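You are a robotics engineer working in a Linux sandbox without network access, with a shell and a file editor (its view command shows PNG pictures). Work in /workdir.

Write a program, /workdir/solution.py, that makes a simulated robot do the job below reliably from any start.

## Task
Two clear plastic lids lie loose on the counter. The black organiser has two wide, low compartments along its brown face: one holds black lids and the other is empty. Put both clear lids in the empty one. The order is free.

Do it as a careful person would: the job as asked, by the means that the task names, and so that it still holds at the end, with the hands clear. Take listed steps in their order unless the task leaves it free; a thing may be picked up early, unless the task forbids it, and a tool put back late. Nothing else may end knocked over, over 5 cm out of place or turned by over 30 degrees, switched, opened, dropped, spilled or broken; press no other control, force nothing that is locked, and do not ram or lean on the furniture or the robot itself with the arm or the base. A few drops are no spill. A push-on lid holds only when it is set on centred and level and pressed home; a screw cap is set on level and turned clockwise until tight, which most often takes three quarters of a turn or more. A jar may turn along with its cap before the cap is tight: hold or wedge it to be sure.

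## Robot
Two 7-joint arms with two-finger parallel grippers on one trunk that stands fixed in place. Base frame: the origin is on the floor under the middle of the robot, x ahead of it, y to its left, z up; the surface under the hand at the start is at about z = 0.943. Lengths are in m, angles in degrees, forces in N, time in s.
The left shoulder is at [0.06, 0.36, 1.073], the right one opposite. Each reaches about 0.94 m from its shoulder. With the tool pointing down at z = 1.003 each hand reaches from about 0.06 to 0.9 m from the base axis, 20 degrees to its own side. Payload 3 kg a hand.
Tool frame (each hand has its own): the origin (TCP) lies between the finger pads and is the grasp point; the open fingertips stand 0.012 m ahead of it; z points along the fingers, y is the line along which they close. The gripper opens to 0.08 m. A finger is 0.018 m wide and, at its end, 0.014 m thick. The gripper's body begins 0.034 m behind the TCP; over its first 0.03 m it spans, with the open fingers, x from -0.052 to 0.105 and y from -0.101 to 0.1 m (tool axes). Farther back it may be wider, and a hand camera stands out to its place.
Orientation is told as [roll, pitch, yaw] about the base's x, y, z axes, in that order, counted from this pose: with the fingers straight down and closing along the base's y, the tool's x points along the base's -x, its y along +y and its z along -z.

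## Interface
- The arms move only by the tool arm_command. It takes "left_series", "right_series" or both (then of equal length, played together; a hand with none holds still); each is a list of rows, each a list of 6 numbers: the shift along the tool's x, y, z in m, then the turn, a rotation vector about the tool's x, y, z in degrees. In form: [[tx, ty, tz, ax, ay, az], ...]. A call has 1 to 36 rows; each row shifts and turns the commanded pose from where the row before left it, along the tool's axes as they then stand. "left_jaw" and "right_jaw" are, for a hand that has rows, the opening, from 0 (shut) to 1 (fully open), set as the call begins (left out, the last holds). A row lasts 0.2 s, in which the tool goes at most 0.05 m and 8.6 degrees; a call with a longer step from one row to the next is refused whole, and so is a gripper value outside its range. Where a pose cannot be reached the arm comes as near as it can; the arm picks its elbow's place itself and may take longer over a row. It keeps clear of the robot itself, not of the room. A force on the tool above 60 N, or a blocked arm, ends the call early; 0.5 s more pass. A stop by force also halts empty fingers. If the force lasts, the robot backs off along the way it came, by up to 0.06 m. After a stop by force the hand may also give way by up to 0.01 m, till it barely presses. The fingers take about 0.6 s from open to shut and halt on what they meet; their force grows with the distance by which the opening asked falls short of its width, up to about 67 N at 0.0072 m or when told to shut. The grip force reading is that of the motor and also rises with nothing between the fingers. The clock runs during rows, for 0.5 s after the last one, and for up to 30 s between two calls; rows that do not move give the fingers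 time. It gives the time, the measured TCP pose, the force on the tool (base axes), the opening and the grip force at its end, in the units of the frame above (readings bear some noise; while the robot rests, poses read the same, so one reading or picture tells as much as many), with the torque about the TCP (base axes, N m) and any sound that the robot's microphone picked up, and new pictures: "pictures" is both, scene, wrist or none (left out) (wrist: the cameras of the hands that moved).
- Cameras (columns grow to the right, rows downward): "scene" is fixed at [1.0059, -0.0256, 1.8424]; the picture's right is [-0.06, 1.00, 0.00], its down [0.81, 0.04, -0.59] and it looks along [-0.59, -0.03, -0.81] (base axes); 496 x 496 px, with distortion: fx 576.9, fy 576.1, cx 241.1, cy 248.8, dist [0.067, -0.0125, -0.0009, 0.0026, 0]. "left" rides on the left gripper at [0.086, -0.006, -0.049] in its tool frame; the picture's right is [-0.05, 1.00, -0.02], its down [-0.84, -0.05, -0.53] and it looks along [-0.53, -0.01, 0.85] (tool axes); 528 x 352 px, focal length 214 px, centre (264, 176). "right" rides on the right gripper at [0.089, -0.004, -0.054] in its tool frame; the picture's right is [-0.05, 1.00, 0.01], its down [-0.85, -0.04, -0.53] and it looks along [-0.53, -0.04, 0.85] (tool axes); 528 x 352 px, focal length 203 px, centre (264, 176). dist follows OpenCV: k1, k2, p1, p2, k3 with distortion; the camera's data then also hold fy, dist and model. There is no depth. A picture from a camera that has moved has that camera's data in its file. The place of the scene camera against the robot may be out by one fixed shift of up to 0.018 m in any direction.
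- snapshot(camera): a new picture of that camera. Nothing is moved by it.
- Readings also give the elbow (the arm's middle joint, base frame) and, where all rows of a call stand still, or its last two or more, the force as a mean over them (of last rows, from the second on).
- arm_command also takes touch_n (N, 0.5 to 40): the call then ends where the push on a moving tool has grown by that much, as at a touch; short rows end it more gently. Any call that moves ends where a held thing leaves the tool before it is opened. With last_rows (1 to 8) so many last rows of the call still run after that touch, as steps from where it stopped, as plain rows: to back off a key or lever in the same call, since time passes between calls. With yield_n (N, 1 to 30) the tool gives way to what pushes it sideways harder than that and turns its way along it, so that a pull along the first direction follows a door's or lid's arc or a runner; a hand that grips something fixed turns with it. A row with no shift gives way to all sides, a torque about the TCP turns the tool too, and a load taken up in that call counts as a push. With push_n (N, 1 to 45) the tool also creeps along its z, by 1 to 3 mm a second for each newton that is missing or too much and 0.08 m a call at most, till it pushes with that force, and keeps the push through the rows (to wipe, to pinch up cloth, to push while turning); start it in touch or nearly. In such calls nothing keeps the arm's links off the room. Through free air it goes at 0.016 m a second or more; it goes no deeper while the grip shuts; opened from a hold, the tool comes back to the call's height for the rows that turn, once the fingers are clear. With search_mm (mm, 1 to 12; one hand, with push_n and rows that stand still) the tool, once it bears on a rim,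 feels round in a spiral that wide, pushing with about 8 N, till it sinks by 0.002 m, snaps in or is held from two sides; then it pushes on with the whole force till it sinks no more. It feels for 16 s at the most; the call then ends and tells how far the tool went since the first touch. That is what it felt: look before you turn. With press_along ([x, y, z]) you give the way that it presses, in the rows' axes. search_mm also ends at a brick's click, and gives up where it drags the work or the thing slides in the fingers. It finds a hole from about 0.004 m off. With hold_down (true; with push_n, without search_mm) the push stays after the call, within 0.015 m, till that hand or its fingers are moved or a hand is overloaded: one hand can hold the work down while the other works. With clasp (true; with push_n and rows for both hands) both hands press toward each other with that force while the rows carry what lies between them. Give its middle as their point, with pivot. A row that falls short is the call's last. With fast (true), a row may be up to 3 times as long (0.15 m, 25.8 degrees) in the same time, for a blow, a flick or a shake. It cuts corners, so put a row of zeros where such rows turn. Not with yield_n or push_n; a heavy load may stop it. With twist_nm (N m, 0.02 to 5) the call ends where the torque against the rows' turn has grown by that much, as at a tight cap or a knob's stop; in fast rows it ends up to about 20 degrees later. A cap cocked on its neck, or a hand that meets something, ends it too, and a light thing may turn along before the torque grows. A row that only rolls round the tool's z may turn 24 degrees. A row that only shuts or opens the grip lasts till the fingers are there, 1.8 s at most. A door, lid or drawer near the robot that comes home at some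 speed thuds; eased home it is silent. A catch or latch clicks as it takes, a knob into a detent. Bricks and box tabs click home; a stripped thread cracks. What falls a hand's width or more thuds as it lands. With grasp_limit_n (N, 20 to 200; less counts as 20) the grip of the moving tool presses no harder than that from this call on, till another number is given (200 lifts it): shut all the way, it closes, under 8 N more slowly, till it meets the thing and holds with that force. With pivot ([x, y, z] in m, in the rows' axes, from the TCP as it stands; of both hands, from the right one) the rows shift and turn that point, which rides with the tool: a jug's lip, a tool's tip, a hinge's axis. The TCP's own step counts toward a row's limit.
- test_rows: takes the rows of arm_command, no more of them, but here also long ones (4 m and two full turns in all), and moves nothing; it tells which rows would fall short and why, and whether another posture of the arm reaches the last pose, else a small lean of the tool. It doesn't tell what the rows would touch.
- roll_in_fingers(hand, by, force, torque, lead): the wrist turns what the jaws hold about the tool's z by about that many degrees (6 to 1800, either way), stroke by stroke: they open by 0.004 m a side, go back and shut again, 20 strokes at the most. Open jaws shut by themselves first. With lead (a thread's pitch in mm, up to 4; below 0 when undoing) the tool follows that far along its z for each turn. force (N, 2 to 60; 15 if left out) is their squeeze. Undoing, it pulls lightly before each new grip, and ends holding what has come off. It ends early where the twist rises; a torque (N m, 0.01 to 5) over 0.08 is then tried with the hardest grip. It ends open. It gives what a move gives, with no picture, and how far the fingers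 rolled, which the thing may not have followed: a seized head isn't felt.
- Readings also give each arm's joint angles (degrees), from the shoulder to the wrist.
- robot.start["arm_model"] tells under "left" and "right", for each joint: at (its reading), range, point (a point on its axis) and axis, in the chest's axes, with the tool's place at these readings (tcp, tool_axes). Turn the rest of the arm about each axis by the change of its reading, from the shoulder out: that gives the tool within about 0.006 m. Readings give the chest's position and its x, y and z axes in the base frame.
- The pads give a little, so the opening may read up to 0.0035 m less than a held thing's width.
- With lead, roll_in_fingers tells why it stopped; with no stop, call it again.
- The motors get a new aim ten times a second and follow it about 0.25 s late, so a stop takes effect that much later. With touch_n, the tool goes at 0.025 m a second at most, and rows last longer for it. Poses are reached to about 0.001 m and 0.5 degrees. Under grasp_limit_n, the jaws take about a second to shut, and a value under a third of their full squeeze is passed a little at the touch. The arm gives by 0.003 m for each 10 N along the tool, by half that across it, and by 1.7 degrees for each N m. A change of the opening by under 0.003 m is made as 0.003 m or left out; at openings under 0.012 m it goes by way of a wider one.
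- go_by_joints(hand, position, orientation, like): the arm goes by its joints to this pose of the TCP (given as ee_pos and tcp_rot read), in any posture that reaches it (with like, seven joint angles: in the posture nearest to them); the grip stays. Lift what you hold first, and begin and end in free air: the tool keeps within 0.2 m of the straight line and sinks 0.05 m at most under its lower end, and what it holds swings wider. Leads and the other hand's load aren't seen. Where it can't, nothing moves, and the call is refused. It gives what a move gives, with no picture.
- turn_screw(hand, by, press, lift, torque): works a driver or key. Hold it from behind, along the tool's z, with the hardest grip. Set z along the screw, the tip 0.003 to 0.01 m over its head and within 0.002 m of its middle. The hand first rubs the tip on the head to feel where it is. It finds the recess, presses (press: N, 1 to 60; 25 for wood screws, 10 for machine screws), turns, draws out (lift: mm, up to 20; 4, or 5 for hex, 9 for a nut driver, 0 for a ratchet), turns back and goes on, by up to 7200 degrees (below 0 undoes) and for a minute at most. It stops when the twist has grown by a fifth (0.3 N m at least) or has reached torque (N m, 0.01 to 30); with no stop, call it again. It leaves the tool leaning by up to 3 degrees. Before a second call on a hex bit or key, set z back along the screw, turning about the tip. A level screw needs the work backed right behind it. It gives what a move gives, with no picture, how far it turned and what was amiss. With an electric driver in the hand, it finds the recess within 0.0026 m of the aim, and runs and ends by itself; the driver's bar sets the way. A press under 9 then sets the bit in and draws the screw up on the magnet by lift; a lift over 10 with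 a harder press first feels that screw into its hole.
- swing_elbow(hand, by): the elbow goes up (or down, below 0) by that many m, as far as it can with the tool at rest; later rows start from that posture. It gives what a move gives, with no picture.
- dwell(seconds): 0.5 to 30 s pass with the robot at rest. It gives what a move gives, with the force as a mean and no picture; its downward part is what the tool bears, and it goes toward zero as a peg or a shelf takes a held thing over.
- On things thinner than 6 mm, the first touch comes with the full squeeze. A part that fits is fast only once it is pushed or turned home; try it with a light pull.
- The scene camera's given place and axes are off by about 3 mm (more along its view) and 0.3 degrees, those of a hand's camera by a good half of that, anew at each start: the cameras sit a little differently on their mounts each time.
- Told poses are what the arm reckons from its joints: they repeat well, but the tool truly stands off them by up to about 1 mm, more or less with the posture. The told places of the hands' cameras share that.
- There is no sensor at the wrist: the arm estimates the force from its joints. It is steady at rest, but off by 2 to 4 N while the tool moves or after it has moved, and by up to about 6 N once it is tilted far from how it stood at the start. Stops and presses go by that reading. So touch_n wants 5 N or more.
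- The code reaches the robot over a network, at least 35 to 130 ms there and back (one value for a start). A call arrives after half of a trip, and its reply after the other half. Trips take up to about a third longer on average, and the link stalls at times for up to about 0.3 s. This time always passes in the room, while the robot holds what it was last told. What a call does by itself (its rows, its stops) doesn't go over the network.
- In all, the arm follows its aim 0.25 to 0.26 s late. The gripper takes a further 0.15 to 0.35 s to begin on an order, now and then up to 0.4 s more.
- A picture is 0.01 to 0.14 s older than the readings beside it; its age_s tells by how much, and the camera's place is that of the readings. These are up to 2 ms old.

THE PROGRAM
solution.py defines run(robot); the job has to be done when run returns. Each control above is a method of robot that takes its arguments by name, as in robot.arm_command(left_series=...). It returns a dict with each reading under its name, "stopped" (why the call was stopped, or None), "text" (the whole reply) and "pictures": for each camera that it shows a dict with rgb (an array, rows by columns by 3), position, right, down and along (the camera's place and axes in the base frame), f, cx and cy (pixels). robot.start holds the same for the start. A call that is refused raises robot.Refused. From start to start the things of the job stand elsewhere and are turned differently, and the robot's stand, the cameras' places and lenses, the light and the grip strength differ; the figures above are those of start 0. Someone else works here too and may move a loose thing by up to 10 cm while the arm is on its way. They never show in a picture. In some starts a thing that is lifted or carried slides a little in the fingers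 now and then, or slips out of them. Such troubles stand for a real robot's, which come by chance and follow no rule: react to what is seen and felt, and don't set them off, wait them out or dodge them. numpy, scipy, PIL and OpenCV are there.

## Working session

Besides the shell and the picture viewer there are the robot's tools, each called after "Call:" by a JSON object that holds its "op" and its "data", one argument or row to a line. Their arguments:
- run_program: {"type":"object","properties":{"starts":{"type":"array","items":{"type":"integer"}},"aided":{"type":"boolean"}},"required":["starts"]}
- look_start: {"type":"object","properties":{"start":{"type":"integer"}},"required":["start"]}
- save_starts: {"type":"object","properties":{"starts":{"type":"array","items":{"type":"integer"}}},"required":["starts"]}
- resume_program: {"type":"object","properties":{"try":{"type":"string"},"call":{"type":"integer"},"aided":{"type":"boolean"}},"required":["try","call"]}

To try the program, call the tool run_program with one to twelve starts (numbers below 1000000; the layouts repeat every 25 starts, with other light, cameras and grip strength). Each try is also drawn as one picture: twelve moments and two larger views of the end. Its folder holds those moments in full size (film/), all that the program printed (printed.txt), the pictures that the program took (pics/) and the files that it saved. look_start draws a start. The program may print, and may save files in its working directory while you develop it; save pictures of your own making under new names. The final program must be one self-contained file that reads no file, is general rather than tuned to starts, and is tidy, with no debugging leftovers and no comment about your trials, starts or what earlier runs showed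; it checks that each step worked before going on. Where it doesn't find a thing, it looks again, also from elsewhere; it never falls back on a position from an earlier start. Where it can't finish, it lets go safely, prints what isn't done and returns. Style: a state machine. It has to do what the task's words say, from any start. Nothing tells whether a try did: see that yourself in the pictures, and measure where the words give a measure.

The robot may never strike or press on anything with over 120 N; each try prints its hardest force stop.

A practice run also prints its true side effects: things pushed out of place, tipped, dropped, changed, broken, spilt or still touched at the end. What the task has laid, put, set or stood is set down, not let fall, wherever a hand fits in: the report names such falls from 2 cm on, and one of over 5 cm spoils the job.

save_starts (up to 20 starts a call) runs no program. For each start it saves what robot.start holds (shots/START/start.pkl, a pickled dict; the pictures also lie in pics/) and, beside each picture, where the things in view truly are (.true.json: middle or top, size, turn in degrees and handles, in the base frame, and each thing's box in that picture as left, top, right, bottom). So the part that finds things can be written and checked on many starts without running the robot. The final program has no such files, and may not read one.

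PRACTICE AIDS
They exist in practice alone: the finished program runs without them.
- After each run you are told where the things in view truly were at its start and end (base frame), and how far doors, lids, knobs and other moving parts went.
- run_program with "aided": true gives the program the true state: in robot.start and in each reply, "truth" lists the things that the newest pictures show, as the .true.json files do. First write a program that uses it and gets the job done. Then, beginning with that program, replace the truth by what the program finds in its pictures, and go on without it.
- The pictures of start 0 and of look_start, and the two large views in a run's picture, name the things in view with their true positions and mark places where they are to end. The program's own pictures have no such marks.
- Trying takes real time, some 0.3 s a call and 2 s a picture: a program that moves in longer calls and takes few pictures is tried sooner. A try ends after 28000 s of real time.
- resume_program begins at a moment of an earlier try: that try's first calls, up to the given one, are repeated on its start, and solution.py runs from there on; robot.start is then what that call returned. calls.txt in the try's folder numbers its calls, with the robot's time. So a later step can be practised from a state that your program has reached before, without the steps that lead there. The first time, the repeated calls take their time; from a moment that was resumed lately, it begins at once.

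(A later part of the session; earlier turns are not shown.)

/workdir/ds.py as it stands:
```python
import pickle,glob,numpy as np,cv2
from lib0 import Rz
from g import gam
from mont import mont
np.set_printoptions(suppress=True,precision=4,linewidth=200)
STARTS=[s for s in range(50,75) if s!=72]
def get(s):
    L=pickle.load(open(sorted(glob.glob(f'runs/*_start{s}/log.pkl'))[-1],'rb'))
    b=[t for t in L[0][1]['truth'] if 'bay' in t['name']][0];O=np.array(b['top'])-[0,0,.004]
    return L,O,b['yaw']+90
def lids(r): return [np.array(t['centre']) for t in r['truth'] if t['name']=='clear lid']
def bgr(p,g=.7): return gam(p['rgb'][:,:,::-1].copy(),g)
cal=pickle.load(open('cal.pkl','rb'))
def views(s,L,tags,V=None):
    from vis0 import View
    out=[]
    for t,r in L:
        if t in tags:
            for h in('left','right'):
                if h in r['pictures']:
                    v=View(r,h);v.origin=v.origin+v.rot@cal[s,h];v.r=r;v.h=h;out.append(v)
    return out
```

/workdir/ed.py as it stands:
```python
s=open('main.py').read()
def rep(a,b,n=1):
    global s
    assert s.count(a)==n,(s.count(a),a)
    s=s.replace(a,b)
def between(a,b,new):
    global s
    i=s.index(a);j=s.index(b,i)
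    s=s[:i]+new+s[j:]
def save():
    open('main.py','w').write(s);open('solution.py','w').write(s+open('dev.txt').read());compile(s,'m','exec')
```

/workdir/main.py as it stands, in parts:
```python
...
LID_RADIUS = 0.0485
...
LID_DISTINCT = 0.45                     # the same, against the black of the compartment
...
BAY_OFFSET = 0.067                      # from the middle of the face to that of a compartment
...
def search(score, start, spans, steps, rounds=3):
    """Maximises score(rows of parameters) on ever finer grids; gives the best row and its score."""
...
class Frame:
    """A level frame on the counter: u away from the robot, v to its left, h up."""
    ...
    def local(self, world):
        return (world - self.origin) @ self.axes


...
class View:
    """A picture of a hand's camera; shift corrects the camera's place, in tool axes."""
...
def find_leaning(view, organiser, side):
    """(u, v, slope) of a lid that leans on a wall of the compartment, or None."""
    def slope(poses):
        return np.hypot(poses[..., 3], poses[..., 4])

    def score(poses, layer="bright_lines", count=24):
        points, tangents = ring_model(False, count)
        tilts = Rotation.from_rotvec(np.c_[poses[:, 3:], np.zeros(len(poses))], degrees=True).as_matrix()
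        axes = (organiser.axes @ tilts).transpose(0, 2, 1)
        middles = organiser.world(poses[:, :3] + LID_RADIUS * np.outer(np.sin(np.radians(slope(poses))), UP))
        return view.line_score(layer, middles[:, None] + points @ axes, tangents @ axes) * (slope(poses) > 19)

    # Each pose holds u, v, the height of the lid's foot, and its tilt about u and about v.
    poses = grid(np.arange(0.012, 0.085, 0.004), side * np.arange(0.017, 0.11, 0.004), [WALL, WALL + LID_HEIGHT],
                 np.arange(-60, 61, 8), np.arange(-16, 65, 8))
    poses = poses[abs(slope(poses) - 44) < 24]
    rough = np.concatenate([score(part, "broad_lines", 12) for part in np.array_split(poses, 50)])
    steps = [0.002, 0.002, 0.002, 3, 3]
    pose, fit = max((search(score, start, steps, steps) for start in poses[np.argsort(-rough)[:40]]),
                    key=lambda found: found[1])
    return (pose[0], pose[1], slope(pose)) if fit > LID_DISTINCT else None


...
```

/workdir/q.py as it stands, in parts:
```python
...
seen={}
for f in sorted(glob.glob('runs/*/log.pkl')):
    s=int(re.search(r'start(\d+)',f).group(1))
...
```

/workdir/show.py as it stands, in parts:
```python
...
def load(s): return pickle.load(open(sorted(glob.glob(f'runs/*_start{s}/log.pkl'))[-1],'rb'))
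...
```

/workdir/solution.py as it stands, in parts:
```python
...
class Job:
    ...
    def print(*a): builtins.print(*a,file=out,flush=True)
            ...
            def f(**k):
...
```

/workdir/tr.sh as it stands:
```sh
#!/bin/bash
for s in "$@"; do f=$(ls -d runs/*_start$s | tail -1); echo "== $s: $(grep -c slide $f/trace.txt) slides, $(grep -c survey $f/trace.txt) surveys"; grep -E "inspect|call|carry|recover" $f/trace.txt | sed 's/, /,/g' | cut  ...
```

Call:
{"op": "run_program", "data": {
  "starts": [201,204,207,212,213,215],
  "aided": true
}}

```text
start 201: the program ran to its end; ended at 326 s after 130 calls; force stops 0; side effects: none; picture: runs/028_start201/film.png
truly, at the start (base frame, m): clear lid middle [0.488, -0.219, 0.955], turned -150.0 degrees; organiser front left bay top [0.904, -0.013, 0.949], turned -88.0 degrees; clear lid middle [0.555, -0.068, 0.955], turned -176.0 degrees; clear plastic cup middle [0.612, -0.595, 0.998], turned -132.0 degrees
truly, at the end (base frame, m): clear lid middle [0.882, -0.013, 0.97], turned -144.0 degrees; organiser front left bay top [0.904, -0.013, 0.949], turned -88.0 degrees; clear lid middle [0.922, -0.013, 0.959], turned 41.0 degrees; clear plastic cup middle [0.455, -0.691, 0.998], turned -21.0 degrees; clear plastic cup middle [0.612, -0.595, 0.998], turned -132.0 degrees
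truly, parts that move: top counter chest drawer slides from 0 (shut) to 475 (open) mm: 0 at the start, 0 to 0 on the way, 0 at the end; second counter chest drawer slides from 0 (shut) to 475 (open) mm: 0 at the start, 0 to 0 on the way, 0 at the end
drop in carry 0.15
carry: the lid is no longer in the fingers
Done: both clear lids lie in the compartment that was empty.

start 204: the program ran to its end; ended at 344 s after 131 calls; force stops 0; side effects: none; picture: runs/028_start204/film.png
truly, at the start (base frame, m): clear lid middle [0.638, -0.023, 0.946], turned -123.0 degrees; organiser front left bay top [0.878, 0.122, 0.94], turned -85.0 degrees; clear lid middle [0.655, 0.116, 0.946], turned -60.0 degrees
truly, at the end (base frame, m): clear lid middle [0.891, 0.125, 0.95], turned 61.0 degrees; organiser front left bay top [0.878, 0.122, 0.94], turned -85.0 degrees; clear lid middle [0.857, 0.122, 0.961], turned -52.0 degrees; clear plastic cup middle [0.523, -0.642, 0.989], turned 7.0 degrees; clear plastic cup middle [0.668, -0.543, 0.989], turned -98.0 degrees
truly, parts that move: top counter chest drawer slides from 0 (shut) to 475 (open) mm: 0 at the start, 0 to 0 on the way, 0 at the end; second counter chest drawer slides from 0 (shut) to 475 (open) mm: 0 at the start, 0 to 0 on the way, 0 at the end
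drop in carry 0.15
carry: the lid is no longer in the fingers
Done: both clear lids lie in the compartment that was empty.

start 207: the program ran to its end; ended at 349 s after 138 calls; force stops 0; side effects: none; picture: runs/028_start207/film.png
truly, at the start (base frame, m): clear lid middle [0.505, -0.051, 0.947], turned -23.0 degrees; organiser front left bay top [0.671, 0.092, 0.941], turned -80.0 degrees; clear lid middle [0.508, 0.309, 0.947], turned -131.0 degrees
truly, at the end (base frame, m): clear lid middle [0.657, 0.092, 0.956], turned -19.0 degrees; organiser front left bay top [0.671, 0.092, 0.941], turned -80.0 degrees; clear lid middle [0.658, 0.092, 0.951], turned 60.0 degrees; clear plastic cup middle [0.552, -0.561, 0.99], turned -41.0 degrees; clear plastic cup middle [0.695, -0.416, 0.99], turned -47.0 degrees
truly, parts that move: top counter chest drawer slides from 0 (shut) to 475 (open) mm: 0 at the start, 0 to 0 on the way, 0 at the end; second counter chest drawer slides from 0 (shut) to 475 (open) mm: 0 at the start, 0 to 0 on the way, 0 at the end
drop in carry 0.15
carry: the lid is no longer in the fingers
Done: both clear lids lie in the compartment that was empty.

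start 212: the program ran to its end; ended at 375 s after 150 calls; force stops 0; side effects: none; picture: runs/028_start212/film.png
truly, at the start (base frame, m): clear lid middle [0.63, -0.21, 0.955], turned 34.0 degrees; organiser front left bay top [0.848, -0.062, 0.95], turned -82.0 degrees; clear lid middle [0.701, -0.053, 0.955], turned 170.0 degrees
truly, at the end (base frame, m): clear lid middle [0.864, -0.061, 0.959], turned -119.0 degrees; organiser front left bay top [0.85, -0.062, 0.95], turned -82.0 degrees; clear lid middle [0.828, -0.06, 0.97], turned 176.0 degrees; clear plastic cup middle [0.569, -0.676, 0.998], turned 10.0 degrees; clear plastic cup middle [0.653, -0.574, 0.998], turned -139.0 degrees
truly, parts that move: top counter chest drawer slides from 0 (shut) to 475 (open) mm: 0 at the start, 0 to 0 on the way, 0 at the end; second counter chest drawer slides from 0 (shut) to 475 (open) mm: 0 at the start, 0 to 0 on the way, 0 at the end
drop in carry 0.15
carry: the lid is no longer in the fingers
Done: both clear lids lie in the compartment that was empty.

start 213: the program ran to its end; ended at 230 s after 92 calls; force stops 0; side effects: none; picture: runs/028_start213/film.png
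truly, at the start (base frame, m): clear lid middle [0.335, -0.129, 0.944], turned -88.0 degrees; organiser front left bay top [0.642, 0.024, 0.938], turned -94.0 degrees; clear lid middle [0.327, 0.135, 0.944], turned -100.0 degrees; black lid middle [0.621, -0.119, 1.027], turned -116.0 degrees; black lid middle [0.621, -0.118, 1.019], turned 98.0 degrees; black lid middle [0.621, -0.118, 1.011], turned -4.0 degrees; paper cup middle [0.758, -0.126, 1.105], turned -12.0 degrees; black lid middle [0.621, -0.118, 1.003], turned 143.0 degrees; paper cup middle [0.758, -0.126, 1.096], turned -57.0 degrees; black lid middle [0.621, -0.118, 0.995], turned -26.0 degrees; black lid middle [0.621, -0.117, 0.987], turned 8.0 degrees; paper cup middle [0.765, -0.021, 1.105], turned 169.0 degrees; black lid middle [0.621, -0.117, 0.979], turned 86.0 degrees; paper cup middle [0.765, -0.021, 1.096], turned -168.0 degrees; black lid middle [0.621, -0.117, 0.971], turned -83.0 degrees; black lid middle [0.621, -0.117, 0.963], turned -139.0 degrees
truly, at the end (base frame, m): clear lid middle [0.63, 0.021, 0.955], turned -101.0 degrees; organiser front left bay top [0.642, 0.024, 0.938], turned -94.0 degrees; clear lid middle [0.626, 0.027, 0.948], turned -105.0 degrees; clear plastic cup middle [0.452, -0.588, 0.987], turned 5.0 degrees; clear plastic cup middle [0.551, -0.503, 0.987], turned -62.0 degrees; paper cup middle [0.572, 0.57, 0.98], turned -51.0 degrees; lid middle [0.623, -0.765, 1.144], turned -88.0 degrees; clear plastic cup middle [0.616, -0.644, 0.987], turned -59.0 degrees
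truly, parts that move: top counter chest drawer slides from 0 (shut) to 475 (open) mm: 0 at the start, 0 to 0 on the way, 0 at the end; second counter chest drawer slides from 0 (shut) to 475 (open) mm: 0 at the start, 0 to 0 on the way, 0 at the end
drop in lift 0.6
Done: both clear lids lie in the compartment that was empty.

start 215: the program ran to its end; ended at 245 s after 91 calls; force stops 0; side effects: none; picture: runs/028_start215/film.png
truly, at the start (base frame, m): clear lid middle [0.671, 0.001, 0.95], turned 10.0 degrees; organiser front left bay top [0.862, 0.164, 0.944], turned -78.0 degrees; clear lid middle [0.565, 0.226, 0.95], turned -59.0 degrees; paper cup middle [0.652, 0.512, 0.986], turned -42.0 degrees
truly, at the end (base frame, m): clear lid middle [0.877, 0.172, 0.954], turned 17.0 degrees; organiser front left bay top [0.862, 0.164, 0.944], turned -78.0 degrees; clear lid middle [0.84, 0.16, 0.965], turned -48.0 degrees; clear plastic cup middle [0.533, -0.617, 0.993], turned -10.0 degrees; clear plastic cup middle [0.605, -0.491, 0.993], turned -41.0 degrees; paper cup middle [0.652, 0.512, 0.986], turned -42.0 degrees
truly, parts that move: top counter chest drawer slides from 0 (shut) to 475 (open) mm: 0 at the start, 0 to 0 on the way, 0 at the end; second counter chest drawer slides from 0 (shut) to 475 (open) mm: 0 at the start, 0 to 0 on the way, 0 at the end
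drop in stand 0.6
Done: both clear lids lie in the compartment that was empty.
```

```bash
cd /workdir && for s in 201 204 207 212 213 215; do echo "== $s"; grep -A9 -m1 " lift " runs/028_start$s/trace.txt | sed 's/, /,/g' | cut -c1-170; done; grep -c "'UP'" runs/028_*/trace.txt; bash tr.sh 212
```

```text
== 201
42 lift l   
44 carry l 0.0 [] 
45 recover l   
48 survey l  [[0.49,-0.22],[0.44,-0.09],[0.65,0.48],[0.82,0.53]]  fit 0.46[-3  2] fit 0.37UP[-3 -2] fit 0.13UP[12  7] fit 0.17UP[11  5]
51 locate r  [([0.1794,-0.2109],'',0.69,0.0007)] 
52 locate r  [([0.1168,-0.0822],'UP',0.53,0.0011)] 
53 slide r    2 0.107 fit 0.64UP[0 0] fit 0.47UP[0 0]
59 locate r  [([0.0105,-0.09],'UP',0.69,0.0016)] 
60 pinch l 0.0046   fit 0.80UP[-2 -1]
75 lift l   
== 204
46 lift l   
48 carry l 0.0 [] 
49 recover l   
52 survey l  [[0.66,0.12],[0.44,-0.06],[0.7,0.51]]  fit 0.52[-1 -1] fit 0.30UP[-4  2] fit 0.17UP[7 9] fit 0.03[-7 -3] fit 0.05UP[-6  2] fit 0.10UP[ 0 -6]
55 locate l  [([0.3,0.1234],'',0.78,0.001)] 
56 locate l  [([0.0862,-0.0608],'UP',0.58,0.0019)] 
57 slide l    20 0.082 fit 0.70UP[0 2] fit 0.48UP[-1  1]
63 locate l  [([0.0117,-0.09],'UP',0.8,0.0016)] 
64 pinch l 0.0042   fit 0.77UP[-3 -1]
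77 lift l   
== 207
44 lift r   
46 carry r 0.0 [] 
47 recover r   
50 survey r  [[0.55,-0.04],[0.37,0.08]]  fit 0.46[2 3] fit 0.20UP[-4 -2] fit 0.06UP[-12   5]
53 locate r  [([0.2372,-0.0575],'',0.6,9.0)] 
54 locate r  [([0.058,0.0785],'UP',0.57,9.0)] 
55 slide r    -8 0.049 fit 0.74UP[0 0] fit 0.52UP[0 0]
61 locate r  [([0.0126,0.0912],'UP',0.67,0.0019)] 
   test right hand would fall short: row 2,3 (row 2: joint 5,7 at its end (1 is at the shoulder); short by 0.002 m and 20.0 degrees; another posture of the arm reaches th
62 pinch r 0.0038   fit 0.73UP[-2  2]
== 212
48 lift l   
50 carry l 0.0 [] 
51 recover l   
54 survey l  [[0.7,-0.05],[0.41,-0.09]]  fit 0.48[ 2 -1] fit 0.25UP[-2  1] fit 0.10UP[13  9] fit 0.04UP[6 4] fit 0.06[-5  5]
57 locate r  [([0.3798,-0.0502],'',0.76,0.0028)] 
58 locate r  [([0.0888,-0.09],'UP',0.52,0.002)] 
59 slide r    -1 0.079 fit 0.75UP[ 0 -1] fit 0.48UP[-1 -1]
65 locate r  [([0.012,-0.09],'UP',0.71,0.0013)] 
66 pinch l 0.0046   fit 0.75UP[-2  1]
81 lift l   
== 213
43 lift r   
45 carry r 0.0032 [([-0.0,0.008,0.026],62)] 
46 stand r   
50 flatten r 0.0  
53 inspect r  [([-0.162,-0.088,0.009],0),([0.053,0.067,0.013],0)]  fit 0.79[-23   3] haze 0.3720000088214874
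57 slide r    -11 0.116 fit 0.69[-1  0] fit 0.43[-1  0]
63 locate r  [([0.011,-0.0898],'',0.72,0.0009)] 
64 pinch l 0.0044   fit 0.79[-1 -2]
74 lift l   
76 carry l 0.0046 [([-0.0,-0.009,0.026],62)] 
== 215
38 lift l   
40 carry l 0.0043 [([0.001,-0.008,0.027],62)] 
41 stand l   
45 flatten l 0.0  
48 inspect l  [([0.053,0.068,0.014],0),([-0.206,0.188,0.01],0)]  fit 0.78[-23  -5] haze 0.3490000069141388
52 slide l    60 0.180 fit 0.56[-1  1] fit 0.37[-1  1]
58 locate l  [([0.1392,0.0696],'',0.67,0.0017)] 
59 slide l    38 0.163 fit 0.59[-1  1] fit 0.35[-1  1]
65 locate l  [([0.011,-0.0295],'',0.7,0.001)] 
66 pinch l 0.0047   fit 0.75[-1 -1]
runs/028_start201/trace.txt:2
runs/028_start204/trace.txt:2
runs/028_start207/trace.txt:2
runs/028_start212/trace.txt:2
runs/028_start213/trace.txt:0
runs/028_start215/trace.txt:0
== 212: 8 slides, 2 surveys
50 carry l 0.0 [] 
51 recover l   
83 carry l 0.0046 [([-0.001,-0.011,0.025],70)] 
91 inspect l  [([0.055,0.061,0.013],0),([-0.073,0.094,0.009],0)]  fit 0.80[-19  -8] haze 0.4819999933242798
135 carry l 0.0033 [([0.0,-0.008,0.025],62)] 
143 inspect l  [([0.086,0.064,0.013],0),([0.051,0.069,0.024],14)]  fit 0.68[11 -2] haze 0.8320000171661377
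```

```bash
cd /workdir && python3 - <<'EOF'
import pickle,numpy as np
log=pickle.load(open('runs/028_start212/log.pkl','rb'))
last=None
for t,r in log:
    for x in r.get('truth',[]) if r.get('pictures') else []:
        if 'bay' in x['name']:
            print(r['call'],t,x['top'],end='; ')
EOF
echo; tail -22 runs/028_start212/trace.txt | sed 's/, /,/g' | cut -c1-150
python3 - <<'EOF'
s=open('/workdir/drop.txt').read()
s=s.replace("[('lift',.6),('carry',.15),('carry',.8),('stand',.6)]","[('carry',.9),('stand',.25),('stand',.5),('stand',.75)]").replace("h+'_jaw':.45","h+'_jaw':.9")
open('/workdir/drop.txt','w').write(s)
EOF
cat main.py dev.txt drop.txt > solution.py
```

```text
1 survey [0.848, -0.062, 0.95]; 2 survey [0.848, -0.062, 0.95]; 17 locate [0.848, -0.062, 0.95]; 28 slide [0.848, -0.062, 0.95]; 51 carry [0.848, -0.062, 0.95]; 55 survey [0.848, -0.062, 0.95]; 56 survey [0.848, -0.062, 0.95]; 58 locate [0.848, -0.062, 0.95]; 84 carry [0.848, -0.062, 0.95]; 85 stand [0.848, -0.062, 0.95]; 93 inspect [0.85, -0.062, 0.95]; 97 slide [0.85, -0.062, 0.95]; 102 locate [0.85, -0.062, 0.95]; 104 slide [0.85, -0.062, 0.95]; 109 locate [0.85, -0.062, 0.95]; 111 slide [0.85, -0.062, 0.95]; 113 slide [0.85, -0.062, 0.95]; 116 locate [0.85, -0.062, 0.95]; 118 slide [0.85, -0.062, 0.95]; 120 slide [0.85, -0.062, 0.95]; 123 locate [0.85, -0.062, 0.95]; 136 carry [0.85, -0.062, 0.95]; 137 stand [0.85, -0.062, 0.95]; 145 inspect [0.85, -0.062, 0.95]; 
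59 slide r    -1 0.079 fit 0.75UP[ 0 -1] fit 0.48UP[-1 -1]
65 locate r  [([0.012,-0.09],'UP',0.71,0.0013)] 
66 pinch l 0.0046   fit 0.75UP[-2  1]
81 lift l   
83 carry l 0.0046 [([-0.001,-0.011,0.025],70)] 
84 stand l   
88 flatten l 0.0  
91 inspect l  [([0.055,0.061,0.013],0),([-0.073,0.094,0.009],0)]  fit 0.80[-19  -8] haze 0.4819999933242798
95 slide r   (0.072,0,20) 14 0.055 fit 0.67[-1  0]
101 locate r  [([0.3281,-0.064],'',0.75,0.0017)] 
102 slide r   (0.044,0,18) -1 0.095 fit 0.55[0 0]
108 locate r  [([0.2344,-0.0649],'',0.76,0.0011)] 
109 slide r    -3 0.100 fit 0.59[0 0] fit 0.33[0 0]
115 locate r  [([0.137,-0.059],'',0.7,0.0017)] 
116 slide r    13 0.131 fit 0.50[0 0] fit 0.38[0 0]
122 locate r  [([0.0115,-0.0902],'',0.66,0.0018)] 
123 pinch l 0.0033   fit 0.80[-2  1]
133 lift l   
135 carry l 0.0033 [([0.0,-0.008,0.025],62)] 
136 stand l   
140 flatten l 0.0  
143 inspect l  [([0.086,0.064,0.013],0),([0.051,0.069,0.024],14)]  fit 0.68[11 -2] haze 0.8320000171661377
```

Call:
{"op": "run_program", "data": {
  "starts": [216,220,221,202,203,215,213,226],
  "aided": true
}}

```text
start 216: the program ran to its end; ended at 405 s after 150 calls; force stops 0; side effects: none; picture: runs/029_start216/film.png
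truly, at the start (base frame, m): clear lid middle [0.611, -0.369, 0.946], turned 57.0 degrees; organiser front left bay top [0.839, -0.117, 0.94], turned -105.0 degrees; clear lid middle [0.632, 0.113, 0.946], turned 119.0 degrees
truly, at the end (base frame, m): clear lid middle [0.825, -0.111, 0.95], turned 43.0 degrees; organiser front left bay top [0.839, -0.117, 0.94], turned -105.0 degrees; clear lid middle [0.825, -0.117, 0.957], turned -66.0 degrees; clear plastic cup middle [0.605, -0.534, 0.989], turned -49.0 degrees; clear plastic cup middle [0.477, -0.696, 0.989], turned -56.0 degrees; paper cup middle [0.622, 0.624, 0.982], turned -20.0 degrees; paper cup middle [0.697, 0.486, 0.982], turned -141.0 degrees
truly, parts that move: top counter chest drawer slides from 0 (shut) to 475 (open) mm: 0 at the start, 0 to 0 on the way, 0 at the end; second counter chest drawer slides from 0 (shut) to 475 (open) mm: 0 at the start, 0 to 0 on the way, 0 at the end
drop in stand 0.25
Done: both clear lids lie in the compartment that was empty.

start 220: the program ran to its end; ended at 353 s after 141 calls; force stops 0; side effects: none; picture: runs/029_start220/film.png
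truly, at the start (base frame, m): clear lid middle [0.509, 0.029, 0.943], turned -144.0 degrees; organiser front left bay top [0.644, 0.085, 0.938], turned -79.0 degrees; clear lid middle [0.343, 0.186, 0.943], turned -75.0 degrees; black lid middle [0.66, -0.058, 1.026], turned -102.0 degrees; black lid middle [0.659, -0.058, 1.018], turned 112.0 degrees; black lid middle [0.659, -0.057, 1.01], turned 11.0 degrees; black lid middle [0.659, -0.057, 1.002], turned 157.0 degrees; black lid middle [0.659, -0.057, 0.994], turned -12.0 degrees; paper cup middle [0.795, -0.031, 1.105], turned 3.0 degrees; black lid middle [0.659, -0.057, 0.986], turned 22.0 degrees; paper cup middle [0.795, -0.031, 1.095], turned -42.0 degrees; black lid middle [0.659, -0.057, 0.978], turned 101.0 degrees; paper cup middle [0.795, -0.031, 1.086], turned -87.0 degrees; paper cup middle [0.775, 0.073, 1.105], turned -176.0 degrees; black lid middle [0.659, -0.056, 0.97], turned -68.0 degrees; black lid middle [0.659, -0.056, 0.963], turned -124.0 degrees
truly, at the end (base frame, m): clear lid middle [0.637, 0.083, 0.947], turned -143.0 degrees; organiser front left bay top [0.644, 0.085, 0.938], turned -79.0 degrees; clear lid middle [0.625, 0.086, 0.956], turned 67.0 degrees; clear plastic cup middle [0.55, -0.577, 0.986], turned -27.0 degrees; clear plastic cup middle [0.639, -0.438, 0.986], turned -91.0 degrees
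truly, parts that move: second counter chest drawer slides from 0 (shut) to 475 (open) mm: 0 at the start, 0 to 0 on the way, 0 at the end; top counter chest drawer slides from 0 (shut) to 475 (open) mm: 0 at the start, 0 to 0 on the way, 0 at the end
drop in stand 0.25
Done: both clear lids lie in the compartment that was empty.

start 221: the program ran to its end; ended at 377 s after 149 calls; force stops 0; side effects: none; picture: runs/029_start221/film.png
truly, at the start (base frame, m): clear lid middle [0.666, -0.193, 0.946], turned -157.0 degrees; organiser front left bay top [0.818, -0.089, 0.94], turned -69.0 degrees; clear lid middle [0.622, -0.032, 0.946], turned -78.0 degrees
truly, at the end (base frame, m): clear lid middle [0.814, -0.086, 0.95], turned -163.0 degrees; organiser front left bay top [0.818, -0.089, 0.94], turned -69.0 degrees; clear lid middle [0.798, -0.095, 0.96], turned -158.0 degrees; paper cup middle [0.561, 0.55, 0.983], turned -43.0 degrees; clear plastic cup middle [0.595, -0.493, 0.989], turned -71.0 degrees; clear plastic cup middle [0.536, -0.649, 0.989], turned -15.0 degrees; paper cup middle [0.584, 0.667, 0.983], turned -15.0 degrees
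truly, parts that move: top counter chest drawer slides from 0 (shut) to 475 (open) mm: 0 at the start, 0 to 0 on the way, 0 at the end; second counter chest drawer slides from 0 (shut) to 475 (open) mm: 0 at the start, 0 to 0 on the way, 0 at the end
drop in stand 0.25
Done: both clear lids lie in the compartment that was empty.

start 202: the program ran to its end; ended at 357 s after 139 calls; force stops 0; side effects: none; picture: runs/029_start202/film.png
truly, at the start (base frame, m): clear lid middle [0.558, -0.168, 0.951], turned -172.0 degrees; organiser front left bay top [0.762, 0.025, 0.945], turned -95.0 degrees; clear lid middle [0.557, 0.119, 0.951], turned 57.0 degrees
truly, at the end (base frame, m): clear lid middle [0.741, 0.03, 0.965], turned -173.0 degrees; organiser front left bay top [0.762, 0.025, 0.945], turned -95.0 degrees; clear lid middle [0.755, 0.034, 0.955], turned -110.0 degrees; clear plastic cup middle [0.437, -0.644, 0.994], turned -39.0 degrees; clear plastic cup middle [0.565, -0.525, 0.994], turned -106.0 degrees; clear plastic cup middle [0.629, -0.643, 0.994], turned -74.0 degrees
truly, parts that move: top counter chest drawer slides from 0 (shut) to 475 (open) mm: 0 at the start, 0 to 0 on the way, 0 at the end; second counter chest drawer slides from 0 (shut) to 475 (open) mm: 0 at the start, 0 to 0 on the way, 0 at the end
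drop in carry 0.9
carry: the lid is no longer in the fingers
Done: both clear lids lie in the compartment that was empty.

start 203: the program ran to its end; ended at 389 s after 145 calls; force stops 0; side effects: none; picture: runs/029_start203/film.png
truly, at the start (base frame, m): clear lid middle [0.648, -0.084, 0.957], turned 88.0 degrees; organiser front left bay top [0.87, 0.189, 0.951], turned -81.0 degrees; clear lid middle [0.588, 0.107, 0.957], turned -29.0 degrees
truly, at the end (base frame, m): clear lid middle [0.854, 0.187, 0.969], turned -94.0 degrees; organiser front left bay top [0.87, 0.189, 0.951], turned -81.0 degrees; clear lid middle [0.862, 0.186, 0.961], turned 23.0 degrees; clear plastic cup middle [0.479, -0.617, 1.0], turned -63.0 degrees; clear plastic cup middle [0.586, -0.466, 1.0], turned -43.0 degrees; lid middle [0.671, -0.747, 1.157], turned -90.0 degrees
truly, parts that move: top counter chest drawer slides from 0 (shut) to 475 (open) mm: 0 at the start, 0 to 0 on the way, 0 at the end; second counter chest drawer slides from 0 (shut) to 475 (open) mm: 0 at the start, 0 to 0 on the way, 0 at the end
drop in stand 0.25
Done: both clear lids lie in the compartment that was empty.

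start 215: the program ran to its end; ended at 408 s after 158 calls; force stops 0; side effects: none; picture: runs/029_start215/film.png
truly, at the start (base frame, m): clear lid middle [0.671, 0.001, 0.95], turned 10.0 degrees; organiser front left bay top [0.862, 0.164, 0.944], turned -78.0 degrees; clear lid middle [0.565, 0.226, 0.95], turned -59.0 degrees; paper cup middle [0.652, 0.512, 0.986], turned -42.0 degrees
truly, at the end (base frame, m): clear lid middle [0.843, 0.158, 0.965], turned -144.0 degrees; organiser front left bay top [0.862, 0.164, 0.944], turned -78.0 degrees; clear lid middle [0.886, 0.167, 0.954], turned -64.0 degrees; clear plastic cup middle [0.533, -0.617, 0.993], turned -10.0 degrees; clear plastic cup middle [0.605, -0.491, 0.993], turned -41.0 degrees; paper cup middle [0.652, 0.512, 0.986], turned -42.0 degrees
truly, parts that move: top counter chest drawer slides from 0 (shut) to 475 (open) mm: 0 at the start, 0 to 0 on the way, 0 at the end; second counter chest drawer slides from 0 (shut) to 475 (open) mm: 0 at the start, 0 to 0 on the way, 0 at the end
drop in stand 0.75
Done: both clear lids lie in the compartment that was empty.

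start 213: the program ran to its end; ended at 326 s after 131 calls; force stops 0; side effects: none; picture: runs/029_start213/film.png
truly, at the start (base frame, m): clear lid middle [0.335, -0.129, 0.944], turned -88.0 degrees; organiser front left bay top [0.642, 0.024, 0.938], turned -94.0 degrees; clear lid middle [0.327, 0.135, 0.944], turned -100.0 degrees; black lid middle [0.621, -0.119, 1.027], turned -116.0 degrees; black lid middle [0.621, -0.118, 1.019], turned 98.0 degrees; black lid middle [0.621, -0.118, 1.011], turned -4.0 degrees; paper cup middle [0.758, -0.126, 1.105], turned -12.0 degrees; black lid middle [0.621, -0.118, 1.003], turned 143.0 degrees; paper cup middle [0.758, -0.126, 1.096], turned -57.0 degrees; black lid middle [0.621, -0.118, 0.995], turned -26.0 degrees; black lid middle [0.621, -0.117, 0.987], turned 8.0 degrees; paper cup middle [0.765, -0.021, 1.105], turned 169.0 degrees; black lid middle [0.621, -0.117, 0.979], turned 86.0 degrees; paper cup middle [0.765, -0.021, 1.096], turned -168.0 degrees; black lid middle [0.621, -0.117, 0.971], turned -83.0 degrees; black lid middle [0.621, -0.117, 0.963], turned -139.0 degrees
truly, at the end (base frame, m): clear lid middle [0.638, 0.028, 0.948], turned -94.0 degrees; clear lid middle [0.621, 0.03, 0.958], turned 97.0 degrees; clear plastic cup middle [0.452, -0.588, 0.987], turned 5.0 degrees; clear plastic cup middle [0.551, -0.503, 0.987], turned -62.0 degrees; paper cup middle [0.572, 0.57, 0.98], turned -51.0 degrees; lid middle [0.623, -0.765, 1.144], turned -88.0 degrees; clear plastic cup middle [0.616, -0.644, 0.987], turned -59.0 degrees
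truly, parts that move: top counter chest drawer slides from 0 (shut) to 475 (open) mm: 0 at the start, 0 to 0 on the way, 0 at the end; second counter chest drawer slides from 0 (shut) to 475 (open) mm: 0 at the start, 0 to 0 on the way, 0 at the end
drop in carry 0.9
carry: the lid is no longer in the fingers
Done: both clear lids lie in the compartment that was empty.

start 226: the program ran to its end; ended at 395 s after 152 calls; force stops 0; side effects: none; picture: runs/029_start226/film.png
truly, at the start (base frame, m): clear lid middle [0.488, -0.219, 0.955], turned -150.0 degrees; organiser front left bay top [0.904, -0.013, 0.949], turned -88.0 degrees; clear lid middle [0.555, -0.068, 0.955], turned -176.0 degrees
truly, at the end (base frame, m): clear lid middle [0.907, -0.028, 0.959], turned 175.0 degrees; organiser front left bay top [0.904, -0.013, 0.949], turned -88.0 degrees; clear lid middle [0.883, -0.012, 0.97], turned 12.0 degrees; clear plastic cup middle [0.455, -0.691, 0.998], turned -21.0 degrees; paper cup middle [0.644, 0.48, 0.992], turned -47.0 degrees; clear plastic cup middle [0.612, -0.595, 0.998], turned -132.0 degrees; paper cup middle [0.628, 0.648, 0.992], turned 27.0 degrees
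truly, parts that move: top counter chest drawer slides from 0 (shut) to 475 (open) mm: 0 at the start, 0 to 0 on the way, 0 at the end; second counter chest drawer slides from 0 (shut) to 475 (open) mm: 0 at the start, 0 to 0 on the way, 0 at the end
drop in stand 0.25
Done: both clear lids lie in the compartment that was empty.
```

```bash
cd /workdir; bash tr.sh 216 220 221 202 203 215 213 226 | sed -E 's/(haze -?[0-9.]{4})[0-9]*/\1/'; python3 - <<'EOF'
import pickle,numpy as np
log=pickle.load(open('runs/028_start212/log.pkl','rb'))
for t,r in log:
    if 84<=r['call']<=93: print(r['call'],t,np.round(r['left_ee_pos'],4),r['left_grip_width'],r['left_ft_force'])
EOF
```

```text
== 216: 7 slides, 2 surveys
46 carry r 0.0045 [([0.001,0.007,0.025],62)] 
48 inspect r  [([-0.081,-0.236,0.009],0),([-0.112,0.075,0.009],180)]  fit 0.06[-18 -18] haze 0.03
81 carry r 0.0039 [([-0.0,0.008,0.025],63)] 
89 inspect r  [([0.054,0.07,0.013],0),([-0.112,0.074,0.009],180)]  fit 0.78[-21   9] haze 0.40
135 carry l 0.0048 [([0.002,-0.011,0.023],71)] 
143 inspect l  [([0.058,0.072,0.013],0),([0.06,0.066,0.02],8)]  fit 0.68[-17   7] haze 0.60
== 220: 7 slides, 2 surveys
35 carry r 0.0037 [([-0.001,0.007,0.025],62)] 
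37 inspect r  [([-0.071,0.03,0.008],0),([-0.091,0.115,0.008],180)]  fit 0.06UP[-27 -27] haze 0.00
   call 45 [('stopped in row 5 (right hand)',"the force on the tool changed by as much as was asked; the commanded pose now lies on the row's line,as far along as the tool got")]
78 carry l 0.0044 [([0.0,-0.008,0.026],64)] 
86 inspect l  [([0.062,0.069,0.012],0),([-0.097,0.122,0.008],180)]  fit 0.79[-14  -4] haze 0.32
126 carry r 0.0041 [([-0.0,0.009,0.025],64)] 
134 inspect r  [([0.066,0.063,0.012],0),([0.054,0.068,0.021],10)]  fit 0.58[-10  -5] haze 0.65
== 221: 8 slides, 2 surveys
44 carry l 0.0041 [([0.001,-0.007,0.026],62)] 
46 inspect l  [([-0.106,0.02,0.009],0),([-0.093,0.071,0.021],158)]  fit 0.08[13 19] haze 0.02
88 carry l 0.0048 [] 
96 inspect l  []  fit 0.80[-22  -7] haze 0.40
133 carry l 0.0044 [([0.001,-0.007,0.026],62)] 
142 inspect l  [([0.07,0.07,0.013],0),([0.051,0.067,0.023],13)]  fit 0.66[-7  0] haze 0.81
== 202: 6 slides, 2 surveys
46 carry r 0.0 [] 
47 recover r   
85 carry r 0.0036 [([-0.0,0.009,0.026],65)] 
93 inspect r  [([-0.112,-0.147,0.009],0),([0.054,0.073,0.013],0)]  fit 0.78[-22   9] haze 0.32
123 carry l 0.0036 [([-0.001,-0.008,0.026],62)] 
132 inspect l  [([0.052,0.068,0.023],12),([0.066,0.074,0.013],0)]  fit 0.58[-10   7] haze 0.80
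== 203: 8 slides, 2 surveys
48 carry l 0.0051 [([0.001,-0.008,0.026],64)] 
50 inspect l  []  fit 0.06[-24  26] haze 0.00
78 carry l 0.0035 [] 
86 inspect l  []  fit 0.78[-12  -8] haze 0.36
130 carry l 0.0035 [([0.0,-0.009,0.026],63)] 
138 inspect l  [([0.057,0.065,0.021],9),([0.065,0.063,0.013],0)]  fit 0.46[-9 -7] haze 0.64
== 215: 10 slides, 2 surveys
40 carry l 0.0036 [([0.001,-0.01,0.026],67)] 
42 inspect l  [([-0.032,0.094,0.026],143),([-0.206,0.189,0.009],0)]  fit 0.08[-30  -2] haze 0.01
72 carry l 0.0047 [([-0.0,-0.007,0.026],62)] 
80 inspect l  [([-0.049,0.096,0.009],180),([0.064,0.066,0.013],0)]  fit 0.84[-11  -3] haze 0.38
142 carry l 0.0043 [([0.001,-0.007,0.026],62)] 
151 inspect l  [([0.052,0.065,0.024],13),([0.096,0.065,0.013],0)]  fit 0.65[20  2] haze 0.57
== 213: 5 slides, 2 surveys
43 carry r 0.0 [] 
44 recover r   
71 carry l 0.0048 [] 
79 inspect l  []  fit 0.80[-22   1] haze 0.39
115 carry r 0.0039 [([0.001,0.007,0.026],62)] 
124 inspect r  [([0.069,0.068,0.013],0),([0.052,0.068,0.023],12)]  fit 0.51[-8  2] haze 0.74
== 226: 7 slides, 2 surveys
44 carry l 0.0053 [([0.001,-0.008,0.027],64)] 
46 inspect l  []  fit 0.07UP[-27  26] haze 0.00
84 carry l 0.0038 [] 
92 inspect l  []  fit 0.89[-17 -17] haze 0.56
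137 carry r 0.0038 [([-0.001,0.01,0.025],65)] 
145 inspect r  [([0.076,0.051,0.013],0),([0.052,0.067,0.024],13)]  fit 0.58[  0 -16] haze 0.72
84 carry [ 0.6782 -0.0824  1.06  ] 0.0046 [0.1, -1.8, 0.0]
85 stand [ 0.7683 -0.0703  1.0643] 0.0046 [-2.4, -2.3, -0.7]
86 stand [ 0.792  -0.0669  1.021 ] 0.0046 [-0.2, -1.9, 3.4]
87 stand [ 0.7926 -0.0673  1.02  ] 0.068 [-0.2, -1.3, 1.1]
88 stand [ 0.7658 -0.0708  1.0542] 0.068 [-0.5, -2.3, -0.5]
89 flatten [ 0.7501 -0.0726  1.0433] 0.0 [-0.5, -2.6, 0.0]
90 flatten [ 0.7795 -0.0691  1.0274] 0.0 [-0.1, -3.0, -1.4]
91 flatten [ 0.7706 -0.0706  1.0354] 0.0 [-0.1, -3.3, -0.2]
92 inspect [ 0.7466 -0.0738  1.1156] 0.0 [-0.8, -2.1, -0.3]
93 inspect [ 0.7467 -0.0736  1.1155] 0.0795 [-1.1, -2.0, 0.0]
```

```bash
cd /workdir && rm -f runs/028_*/log.pkl runs/029_*/log.pkl; (cat main.py dev.txt; echo "LID_COUNT=3") > solution.py
```

```text
(no output)
```

Call:
{"op": "run_program", "data": {
  "starts": [225,231,241,240],
  "aided": true
}}

```text
start 225: the program ran to its end; ended at 284 s after 113 calls; force stops 0; side effects: none; picture: runs/030_start225/film.png
truly, at the start (base frame, m): clear lid middle [0.563, -0.234, 0.952], turned -61.0 degrees; organiser front left bay top [0.733, -0.016, 0.947], turned -99.0 degrees; clear lid middle [0.571, 0.155, 0.952], turned 103.0 degrees; black lid middle [0.698, -0.155, 1.035], turned -122.0 degrees; black lid middle [0.698, -0.155, 1.027], turned 92.0 degrees; black lid middle [0.698, -0.155, 1.019], turned -9.0 degrees; black lid middle [0.698, -0.155, 1.011], turned 137.0 degrees; black lid middle [0.698, -0.154, 1.003], turned -32.0 degrees; black lid middle [0.698, -0.154, 0.995], turned 2.0 degrees; black lid middle [0.698, -0.154, 0.987], turned 81.0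 degrees; black lid middle [0.698, -0.154, 0.979], turned -88.0 degrees; black lid middle [0.698, -0.154, 0.971], turned -144.0 degrees; paper cup middle [0.835, -0.176, 1.114], turned -17.0 degrees; black lid middle [0.698, -0.154, 0.964], turned -21.0 degrees; paper cup middle [0.835, -0.176, 1.104], turned -62.0 degrees; paper cup middle [0.835, -0.176, 1.095], turned -107.0 degrees
truly, at the end (base frame, m): clear lid middle [0.718, -0.012, 0.964], turned -66.0 degrees; organiser front left bay top [0.733, -0.016, 0.947], turned -99.0 degrees; clear lid middle [0.723, -0.012, 0.956], turned 103.0 degrees; clear plastic cup middle [0.392, -0.66, 0.995], turned -14.0 degrees; clear plastic cup middle [0.502, -0.564, 0.995], turned -129.0 degrees
truly, parts that move: top counter chest drawer slides from 0 (shut) to 475 (open) mm: 0 at the start, 0 to 0 on the way, 0 at the end; second counter chest drawer slides from 0 (shut) to 475 (open) mm: 0 at the start, 0 to 0 on the way, 0 at the end
Not done: 1 of 3 clear lids not seen lying in the compartment.

start 231: the program ran to its end; ended at 264 s after 102 calls; force stops 0; side effects: none; picture: runs/030_start231/film.png
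truly, at the start (base frame, m): clear lid middle [0.552, -0.22, 0.95], turned 52.0 degrees; organiser front left bay top [0.873, 0.114, 0.944], turned -105.0 degrees; clear lid middle [0.562, 0.146, 0.95], turned 83.0 degrees
truly, at the end (base frame, m): clear lid middle [0.869, 0.116, 0.954], turned 44.0 degrees; organiser front left bay top [0.873, 0.114, 0.944], turned -105.0 degrees; clear lid middle [0.854, 0.119, 0.964], turned 62.0 degrees; clear plastic cup middle [0.503, -0.547, 0.993], turned 17.0 degrees
truly, parts that move: top counter chest drawer slides from 0 (shut) to 475 (open) mm: 0 at the start, 0 to 0 on the way, 0 at the end; second counter chest drawer slides from 0 (shut) to 475 (open) mm: 0 at the start, 0 to 0 on the way, 0 at the end
Not done: 1 of 3 clear lids not seen lying in the compartment.

start 241: the program ran to its end; ended at 289 s after 112 calls; force stops 0; side effects: none; picture: runs/030_start241/film.png
truly, at the start (base frame, m): clear lid middle [0.611, -0.369, 0.946], turned 57.0 degrees; organiser front left bay top [0.839, -0.117, 0.94], turned -105.0 degrees; clear lid middle [0.632, 0.113, 0.946], turned 119.0 degrees
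truly, at the end (base frame, m): clear lid middle [0.821, -0.107, 0.961], turned 44.0 degrees; clear lid middle [0.858, -0.117, 0.95], turned 112.0 degrees; clear plastic cup middle [0.477, -0.696, 0.989], turned -56.0 degrees; clear plastic cup middle [0.605, -0.534, 0.989], turned -49.0 degrees
truly, parts that move: top counter chest drawer slides from 0 (shut) to 475 (open) mm: 0 at the start, 0 to 0 on the way, 0 at the end; second counter chest drawer slides from 0 (shut) to 475 (open) mm: 0 at the start, 0 to 0 on the way, 0 at the end
Not done: 1 of 3 clear lids not seen lying in the compartment.

start 240: the program ran to its end; ended at 377 s after 130 calls; force stops 0; side effects: none; picture: runs/030_start240/film.png
truly, at the start (base frame, m): clear lid middle [0.671, 0.001, 0.95], turned 10.0 degrees; organiser front left bay top [0.862, 0.163, 0.944], turned -78.0 degrees; clear lid middle [0.565, 0.226, 0.95], turned -59.0 degrees; paper cup middle [0.652, 0.511, 0.986], turned -42.0 degrees
truly, at the end (base frame, m): clear lid middle [0.842, 0.163, 0.964], turned 25.0 degrees; organiser front left bay top [0.862, 0.164, 0.944], turned -78.0 degrees; clear lid middle [0.863, 0.154, 0.954], turned 169.0 degrees; clear plastic cup middle [0.532, -0.617, 0.993], turned -10.0 degrees; paper cup middle [0.652, 0.511, 0.986], turned -42.0 degrees; clear plastic cup middle [0.605, -0.491, 0.993], turned -41.0 degrees
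truly, parts that move: top counter chest drawer slides from 0 (shut) to 475 (open) mm: 0 at the start, 0 to 0 on the way, 0 at the end; second counter chest drawer slides from 0 (shut) to 475 (open) mm: 0 at the start, 0 to 0 on the way, 0 at the end
Not done: 2 of 3 clear lids not seen lying in the compartment.
```

```bash
cd /workdir && sed 's/, /,/g' runs/030_start240/trace.txt | cut -c1-220; bash tr.sh 225 231 241; cat show.py
```

```text
0 survey l  [[0.68,0.0],[0.57,0.23]]  fit 0.52[-2 -1] fit 0.51[ 1 -7] fit 0.12UP[13 12]
3 measure l   
14 locate l  [([0.3323,-0.0005],'',0.75,0.0007)] 
15 locate l  [([0.2272,0.2245],'',0.81,0.0011)] 
16 slide l    9 0.200 fit 0.11[2 8]
18 locate l  [([0.2272,0.2245],'',0.81,0.0011)] 
19 locate l  [([0.388,0.0493],'',0.71,0.0011)] 
20 slide l    60 0.180 fit 0.70[-1  1] fit 0.41[-1  1]
26 locate l  [([0.1385,0.0699],'',0.8,0.0016)] 
27 slide l    38 0.163 fit 0.64[-1  1] fit 0.36[-1  1]
33 locate l  [([0.012,-0.0298],'',0.76,0.0013)] 
34 pinch l 0.0046   fit 0.79[-2 -1]
42 lift l   
44 carry l 0.0046 [([0.0,-0.006,0.026],62)] 
45 stand l   
49 flatten l 0.0  
52 inspect l  [([-0.084,-0.014,0.01],0),([0.067,0.058,0.014],0)]  fit 0.89[ -7 -14] haze 0.4059999883174896
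56 slide l   (0.072,0,20) 15 0.055 fit 0.69[-1  1]
62 locate l  [([0.3356,0.0353],'',0.75,0.0009)] 
63 slide l    18 0.211 fit 0.52[0 1] fit 0.38[-1  1]
69 locate l  [([0.136,-0.0303],'',0.75,0.0003)] 
70 slide l    26 0.139 fit 0.55[0 0] fit 0.34[0 0]
76 locate l  [([0.0117,-0.0905],'',0.79,0.0013)] 
77 pinch l 0.0034   fit 0.77[-2 -2]
85 lift l   
87 carry l 0.0034 [([0.0,-0.008,0.026],63)] 
88 stand l   
92 flatten l 0.0  
95 inspect l  [([0.052,0.072,0.024],13),([0.071,0.059,0.014],0)]  ning [ 0.054  0.068 19.144]
97 flatten l 0.0  
100 inspect l  [([0.052,0.072,0.024],13),([0.071,0.059,0.014],0)]  ning [ 0.054  0.068 19.144]
102 flatten l 0.0  
105 inspect l  [([0.052,0.072,0.024],13),([0.071,0.059,0.014],0)]  ning [ 0.054  0.068 19.144]
107 flatten l 0.0  
110 inspect l  [([0.052,0.072,0.024],13),([0.071,0.059,0.014],0)]  ning [ 0.054  0.068 19.144] fit 0.65[ -4 -11] haze 0.9399999976158142
114 survey l  []  fit 0.07UP[ 13 -11]
117 survey l  [[0.65,0.5]]  fit 0.16UP[13 11]
120 locate l  [] 
122 survey l  [[0.65,0.5]]  fit 0.16UP[12  9]
125 locate l  [] 
== 225: 5 slides, 4 surveys
46 carry r 0.0044 [([0.0,0.006,0.026],62)] 
54 inspect r  [([-0.057,-0.18,0.009],0),([0.055,0.066,0.013],0)]  fit 0.74[-23   4] haze 0.35499998927116394
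91 carry l 0.0049 [([0.0,-0.011,0.025],70)] 
   call 94 [('stopped in row 11 (left hand)',"the force on the tool changed by as much as was asked; the commanded pose now lies on the row's line,as far along as the tool got")]
100 inspect l  [([0.057,0.067,0.021],5),([0.062,0.068,0.013],0)]  fit 0.41[-13   2] haze 0.6959999799728394
== 231: 4 slides, 4 surveys
44 carry l 0.0039 [([-0.0,-0.008,0.026],62)] 
52 inspect l  [([0.054,0.069,0.013],0),([-0.237,0.018,0.009],0)]  fit 0.81[-22   7] haze 0.5130000114440918
80 carry l 0.0039 [([0.001,-0.009,0.025],62)] 
89 inspect l  [([0.067,0.068,0.013],0),([0.052,0.067,0.023],12)]  fit 0.54[-9  2] haze 0.8209999799728394
== 241: 5 slides, 4 surveys
46 carry r 0.0039 [([0.0,0.007,0.026],62)] 
54 inspect r  [([-0.079,-0.24,0.009],0),([0.062,0.065,0.013],0)]  fit 0.83[-15   5] haze 0.4059999883174896
91 carry l 0.0041 [([0.002,-0.009,0.026],65)] 
99 inspect l  [([0.053,0.072,0.024],14),([0.092,0.071,0.013],0)]  fit 0.61[15 -1] haze 0.7179999947547913
import sys,glob,pickle,numpy as np,cv2,main as M
from ds import bgr,mont
def load(s): return pickle.load(open(sorted(glob.glob(f'runs/*_start{s}/log.pkl'))[-1],'rb'))
def draw(t,r,h,ov=True):
    v=M.View(r,h,r['shift'][h]);i=bgr(r['pictures'][h])
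    if ov and r['org']:
        for p in v.project(M.Frame(*r['org']).world(M.face_outline()[0])): cv2.circle(i,(int(np.clip(p[0],-9,999)+.5),int(np.clip(p[1],-9,999)+.5)),1,(0,255,0),-1)
    cv2.putText(i,f"{r['call']} {t}",(5,20),0,.7,(0,0,255),2);return i
if __name__=='__main__':
    ims=[]
    for a in sys.argv[1:]:
        s,cs=a.split(':');cs=cs.split(',')
        for t,r in load(s):
            if str(r['call']) in cs or t in cs: ims+=[draw(t,r,h) for h in r['pictures'] if h!='scene']
    mont(ims[:12],3,'v/a.jpg',.9)
```

```bash
cd /workdir && cat > e.py <<'EOF'
from ed import *
rep(""" tangents @ axes) * (slope(poses) > 19)
""",""" tangents @ axes)

    def leans(pose):
        over_wall = pose[0] < LID_RADIUS - 0.003 or abs(pose[1] - side * BAY_OFFSET) > 0.02
        return slope(pose) > (18 if over_wall else 26)
""")
rep("""    pose, fit = max((search(score, start, steps, steps) for start in poses[np.argsort(-rough)[:40]]),
                    key=lambda found: found[1])
""","""    fits = [search(score, start, steps, steps) for start in poses[np.argsort(-rough)[:60]]]
    pose, fit = max(((pose, fit * leans(pose)) for pose, fit in fits), key=lambda found: found[1])
""")
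save()
EOF
python3 e.py; cat > t11.py <<'EOF'
import glob,pickle,numpy as np,time,sys
from multiprocessing import Pool
src=open('main.py').read().replace("return (pose[0], pose[1], slope(pose)) if fit > LID_DISTINCT else None","return pose[0], pose[1], slope(pose), fit")
import types;M=types.ModuleType('M');exec(src,M.__dict__)
def one(f):
    out=[]
    try: log=pickle.load(open(f,'rb'))
    except Exception: return out
    for t,r in log:
        if t=='inspect' and r.get('pictures') and r.get('org'):
            h=[h for h in r['pictures'] if h!='scene'][0];o=M.Frame(*r['org'])
            v=M.View(r,h,r['shift'][h]);x=M.find_leaning(v,o,1)
            tr=[(o.local(np.array(k['centre']))[:2].round(3).tolist(),k['tilt']) for k in r.get('truth',[]) if k['name']=='clear lid' and o.local(np.array(k['centre']))[0]>-.02]
            out.append((round(x[3],2),f[5:-8],r['call'],np.round(x[:3],3).tolist(),tr))
    return out
if __name__=='__main__':
    res=sorted(sum(Pool(2).map(one,sorted(glob.glob('runs/*/log.pkl'))),[]),reverse=True)
    print(len(res))
    for i,r in enumerate(res):
        if i<16 or any(17<t<165 for _,t in r[4]): print(r)
EOF
time python3 t11.py
```

```text
multiprocessing.pool.RemoteTraceback: 
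"""
Traceback (most recent call last):
  File "/workdir/t11.py", line 9, in one
    for t,r in log:
        ^^^
ValueError: too many values to unpack (expected 2)
"""

The above exception was the direct cause of the following exception:

Traceback (most recent call last):
  File "/workdir/t11.py", line 17, in <module>
    res=sorted(sum(Pool(2).map(one,sorted(glob.glob('runs/*/log.pkl'))),[]),reverse=True)
                   ~~~~~~~~~~~^^^^^^^^^^^^^^^^^^^^^^^^^^^^^^^^^^^^^^^^^
ValueError: too many values to unpack (expected 2)

real	4m10.879s
user	7m2.060s
sys	0m15.110s
```

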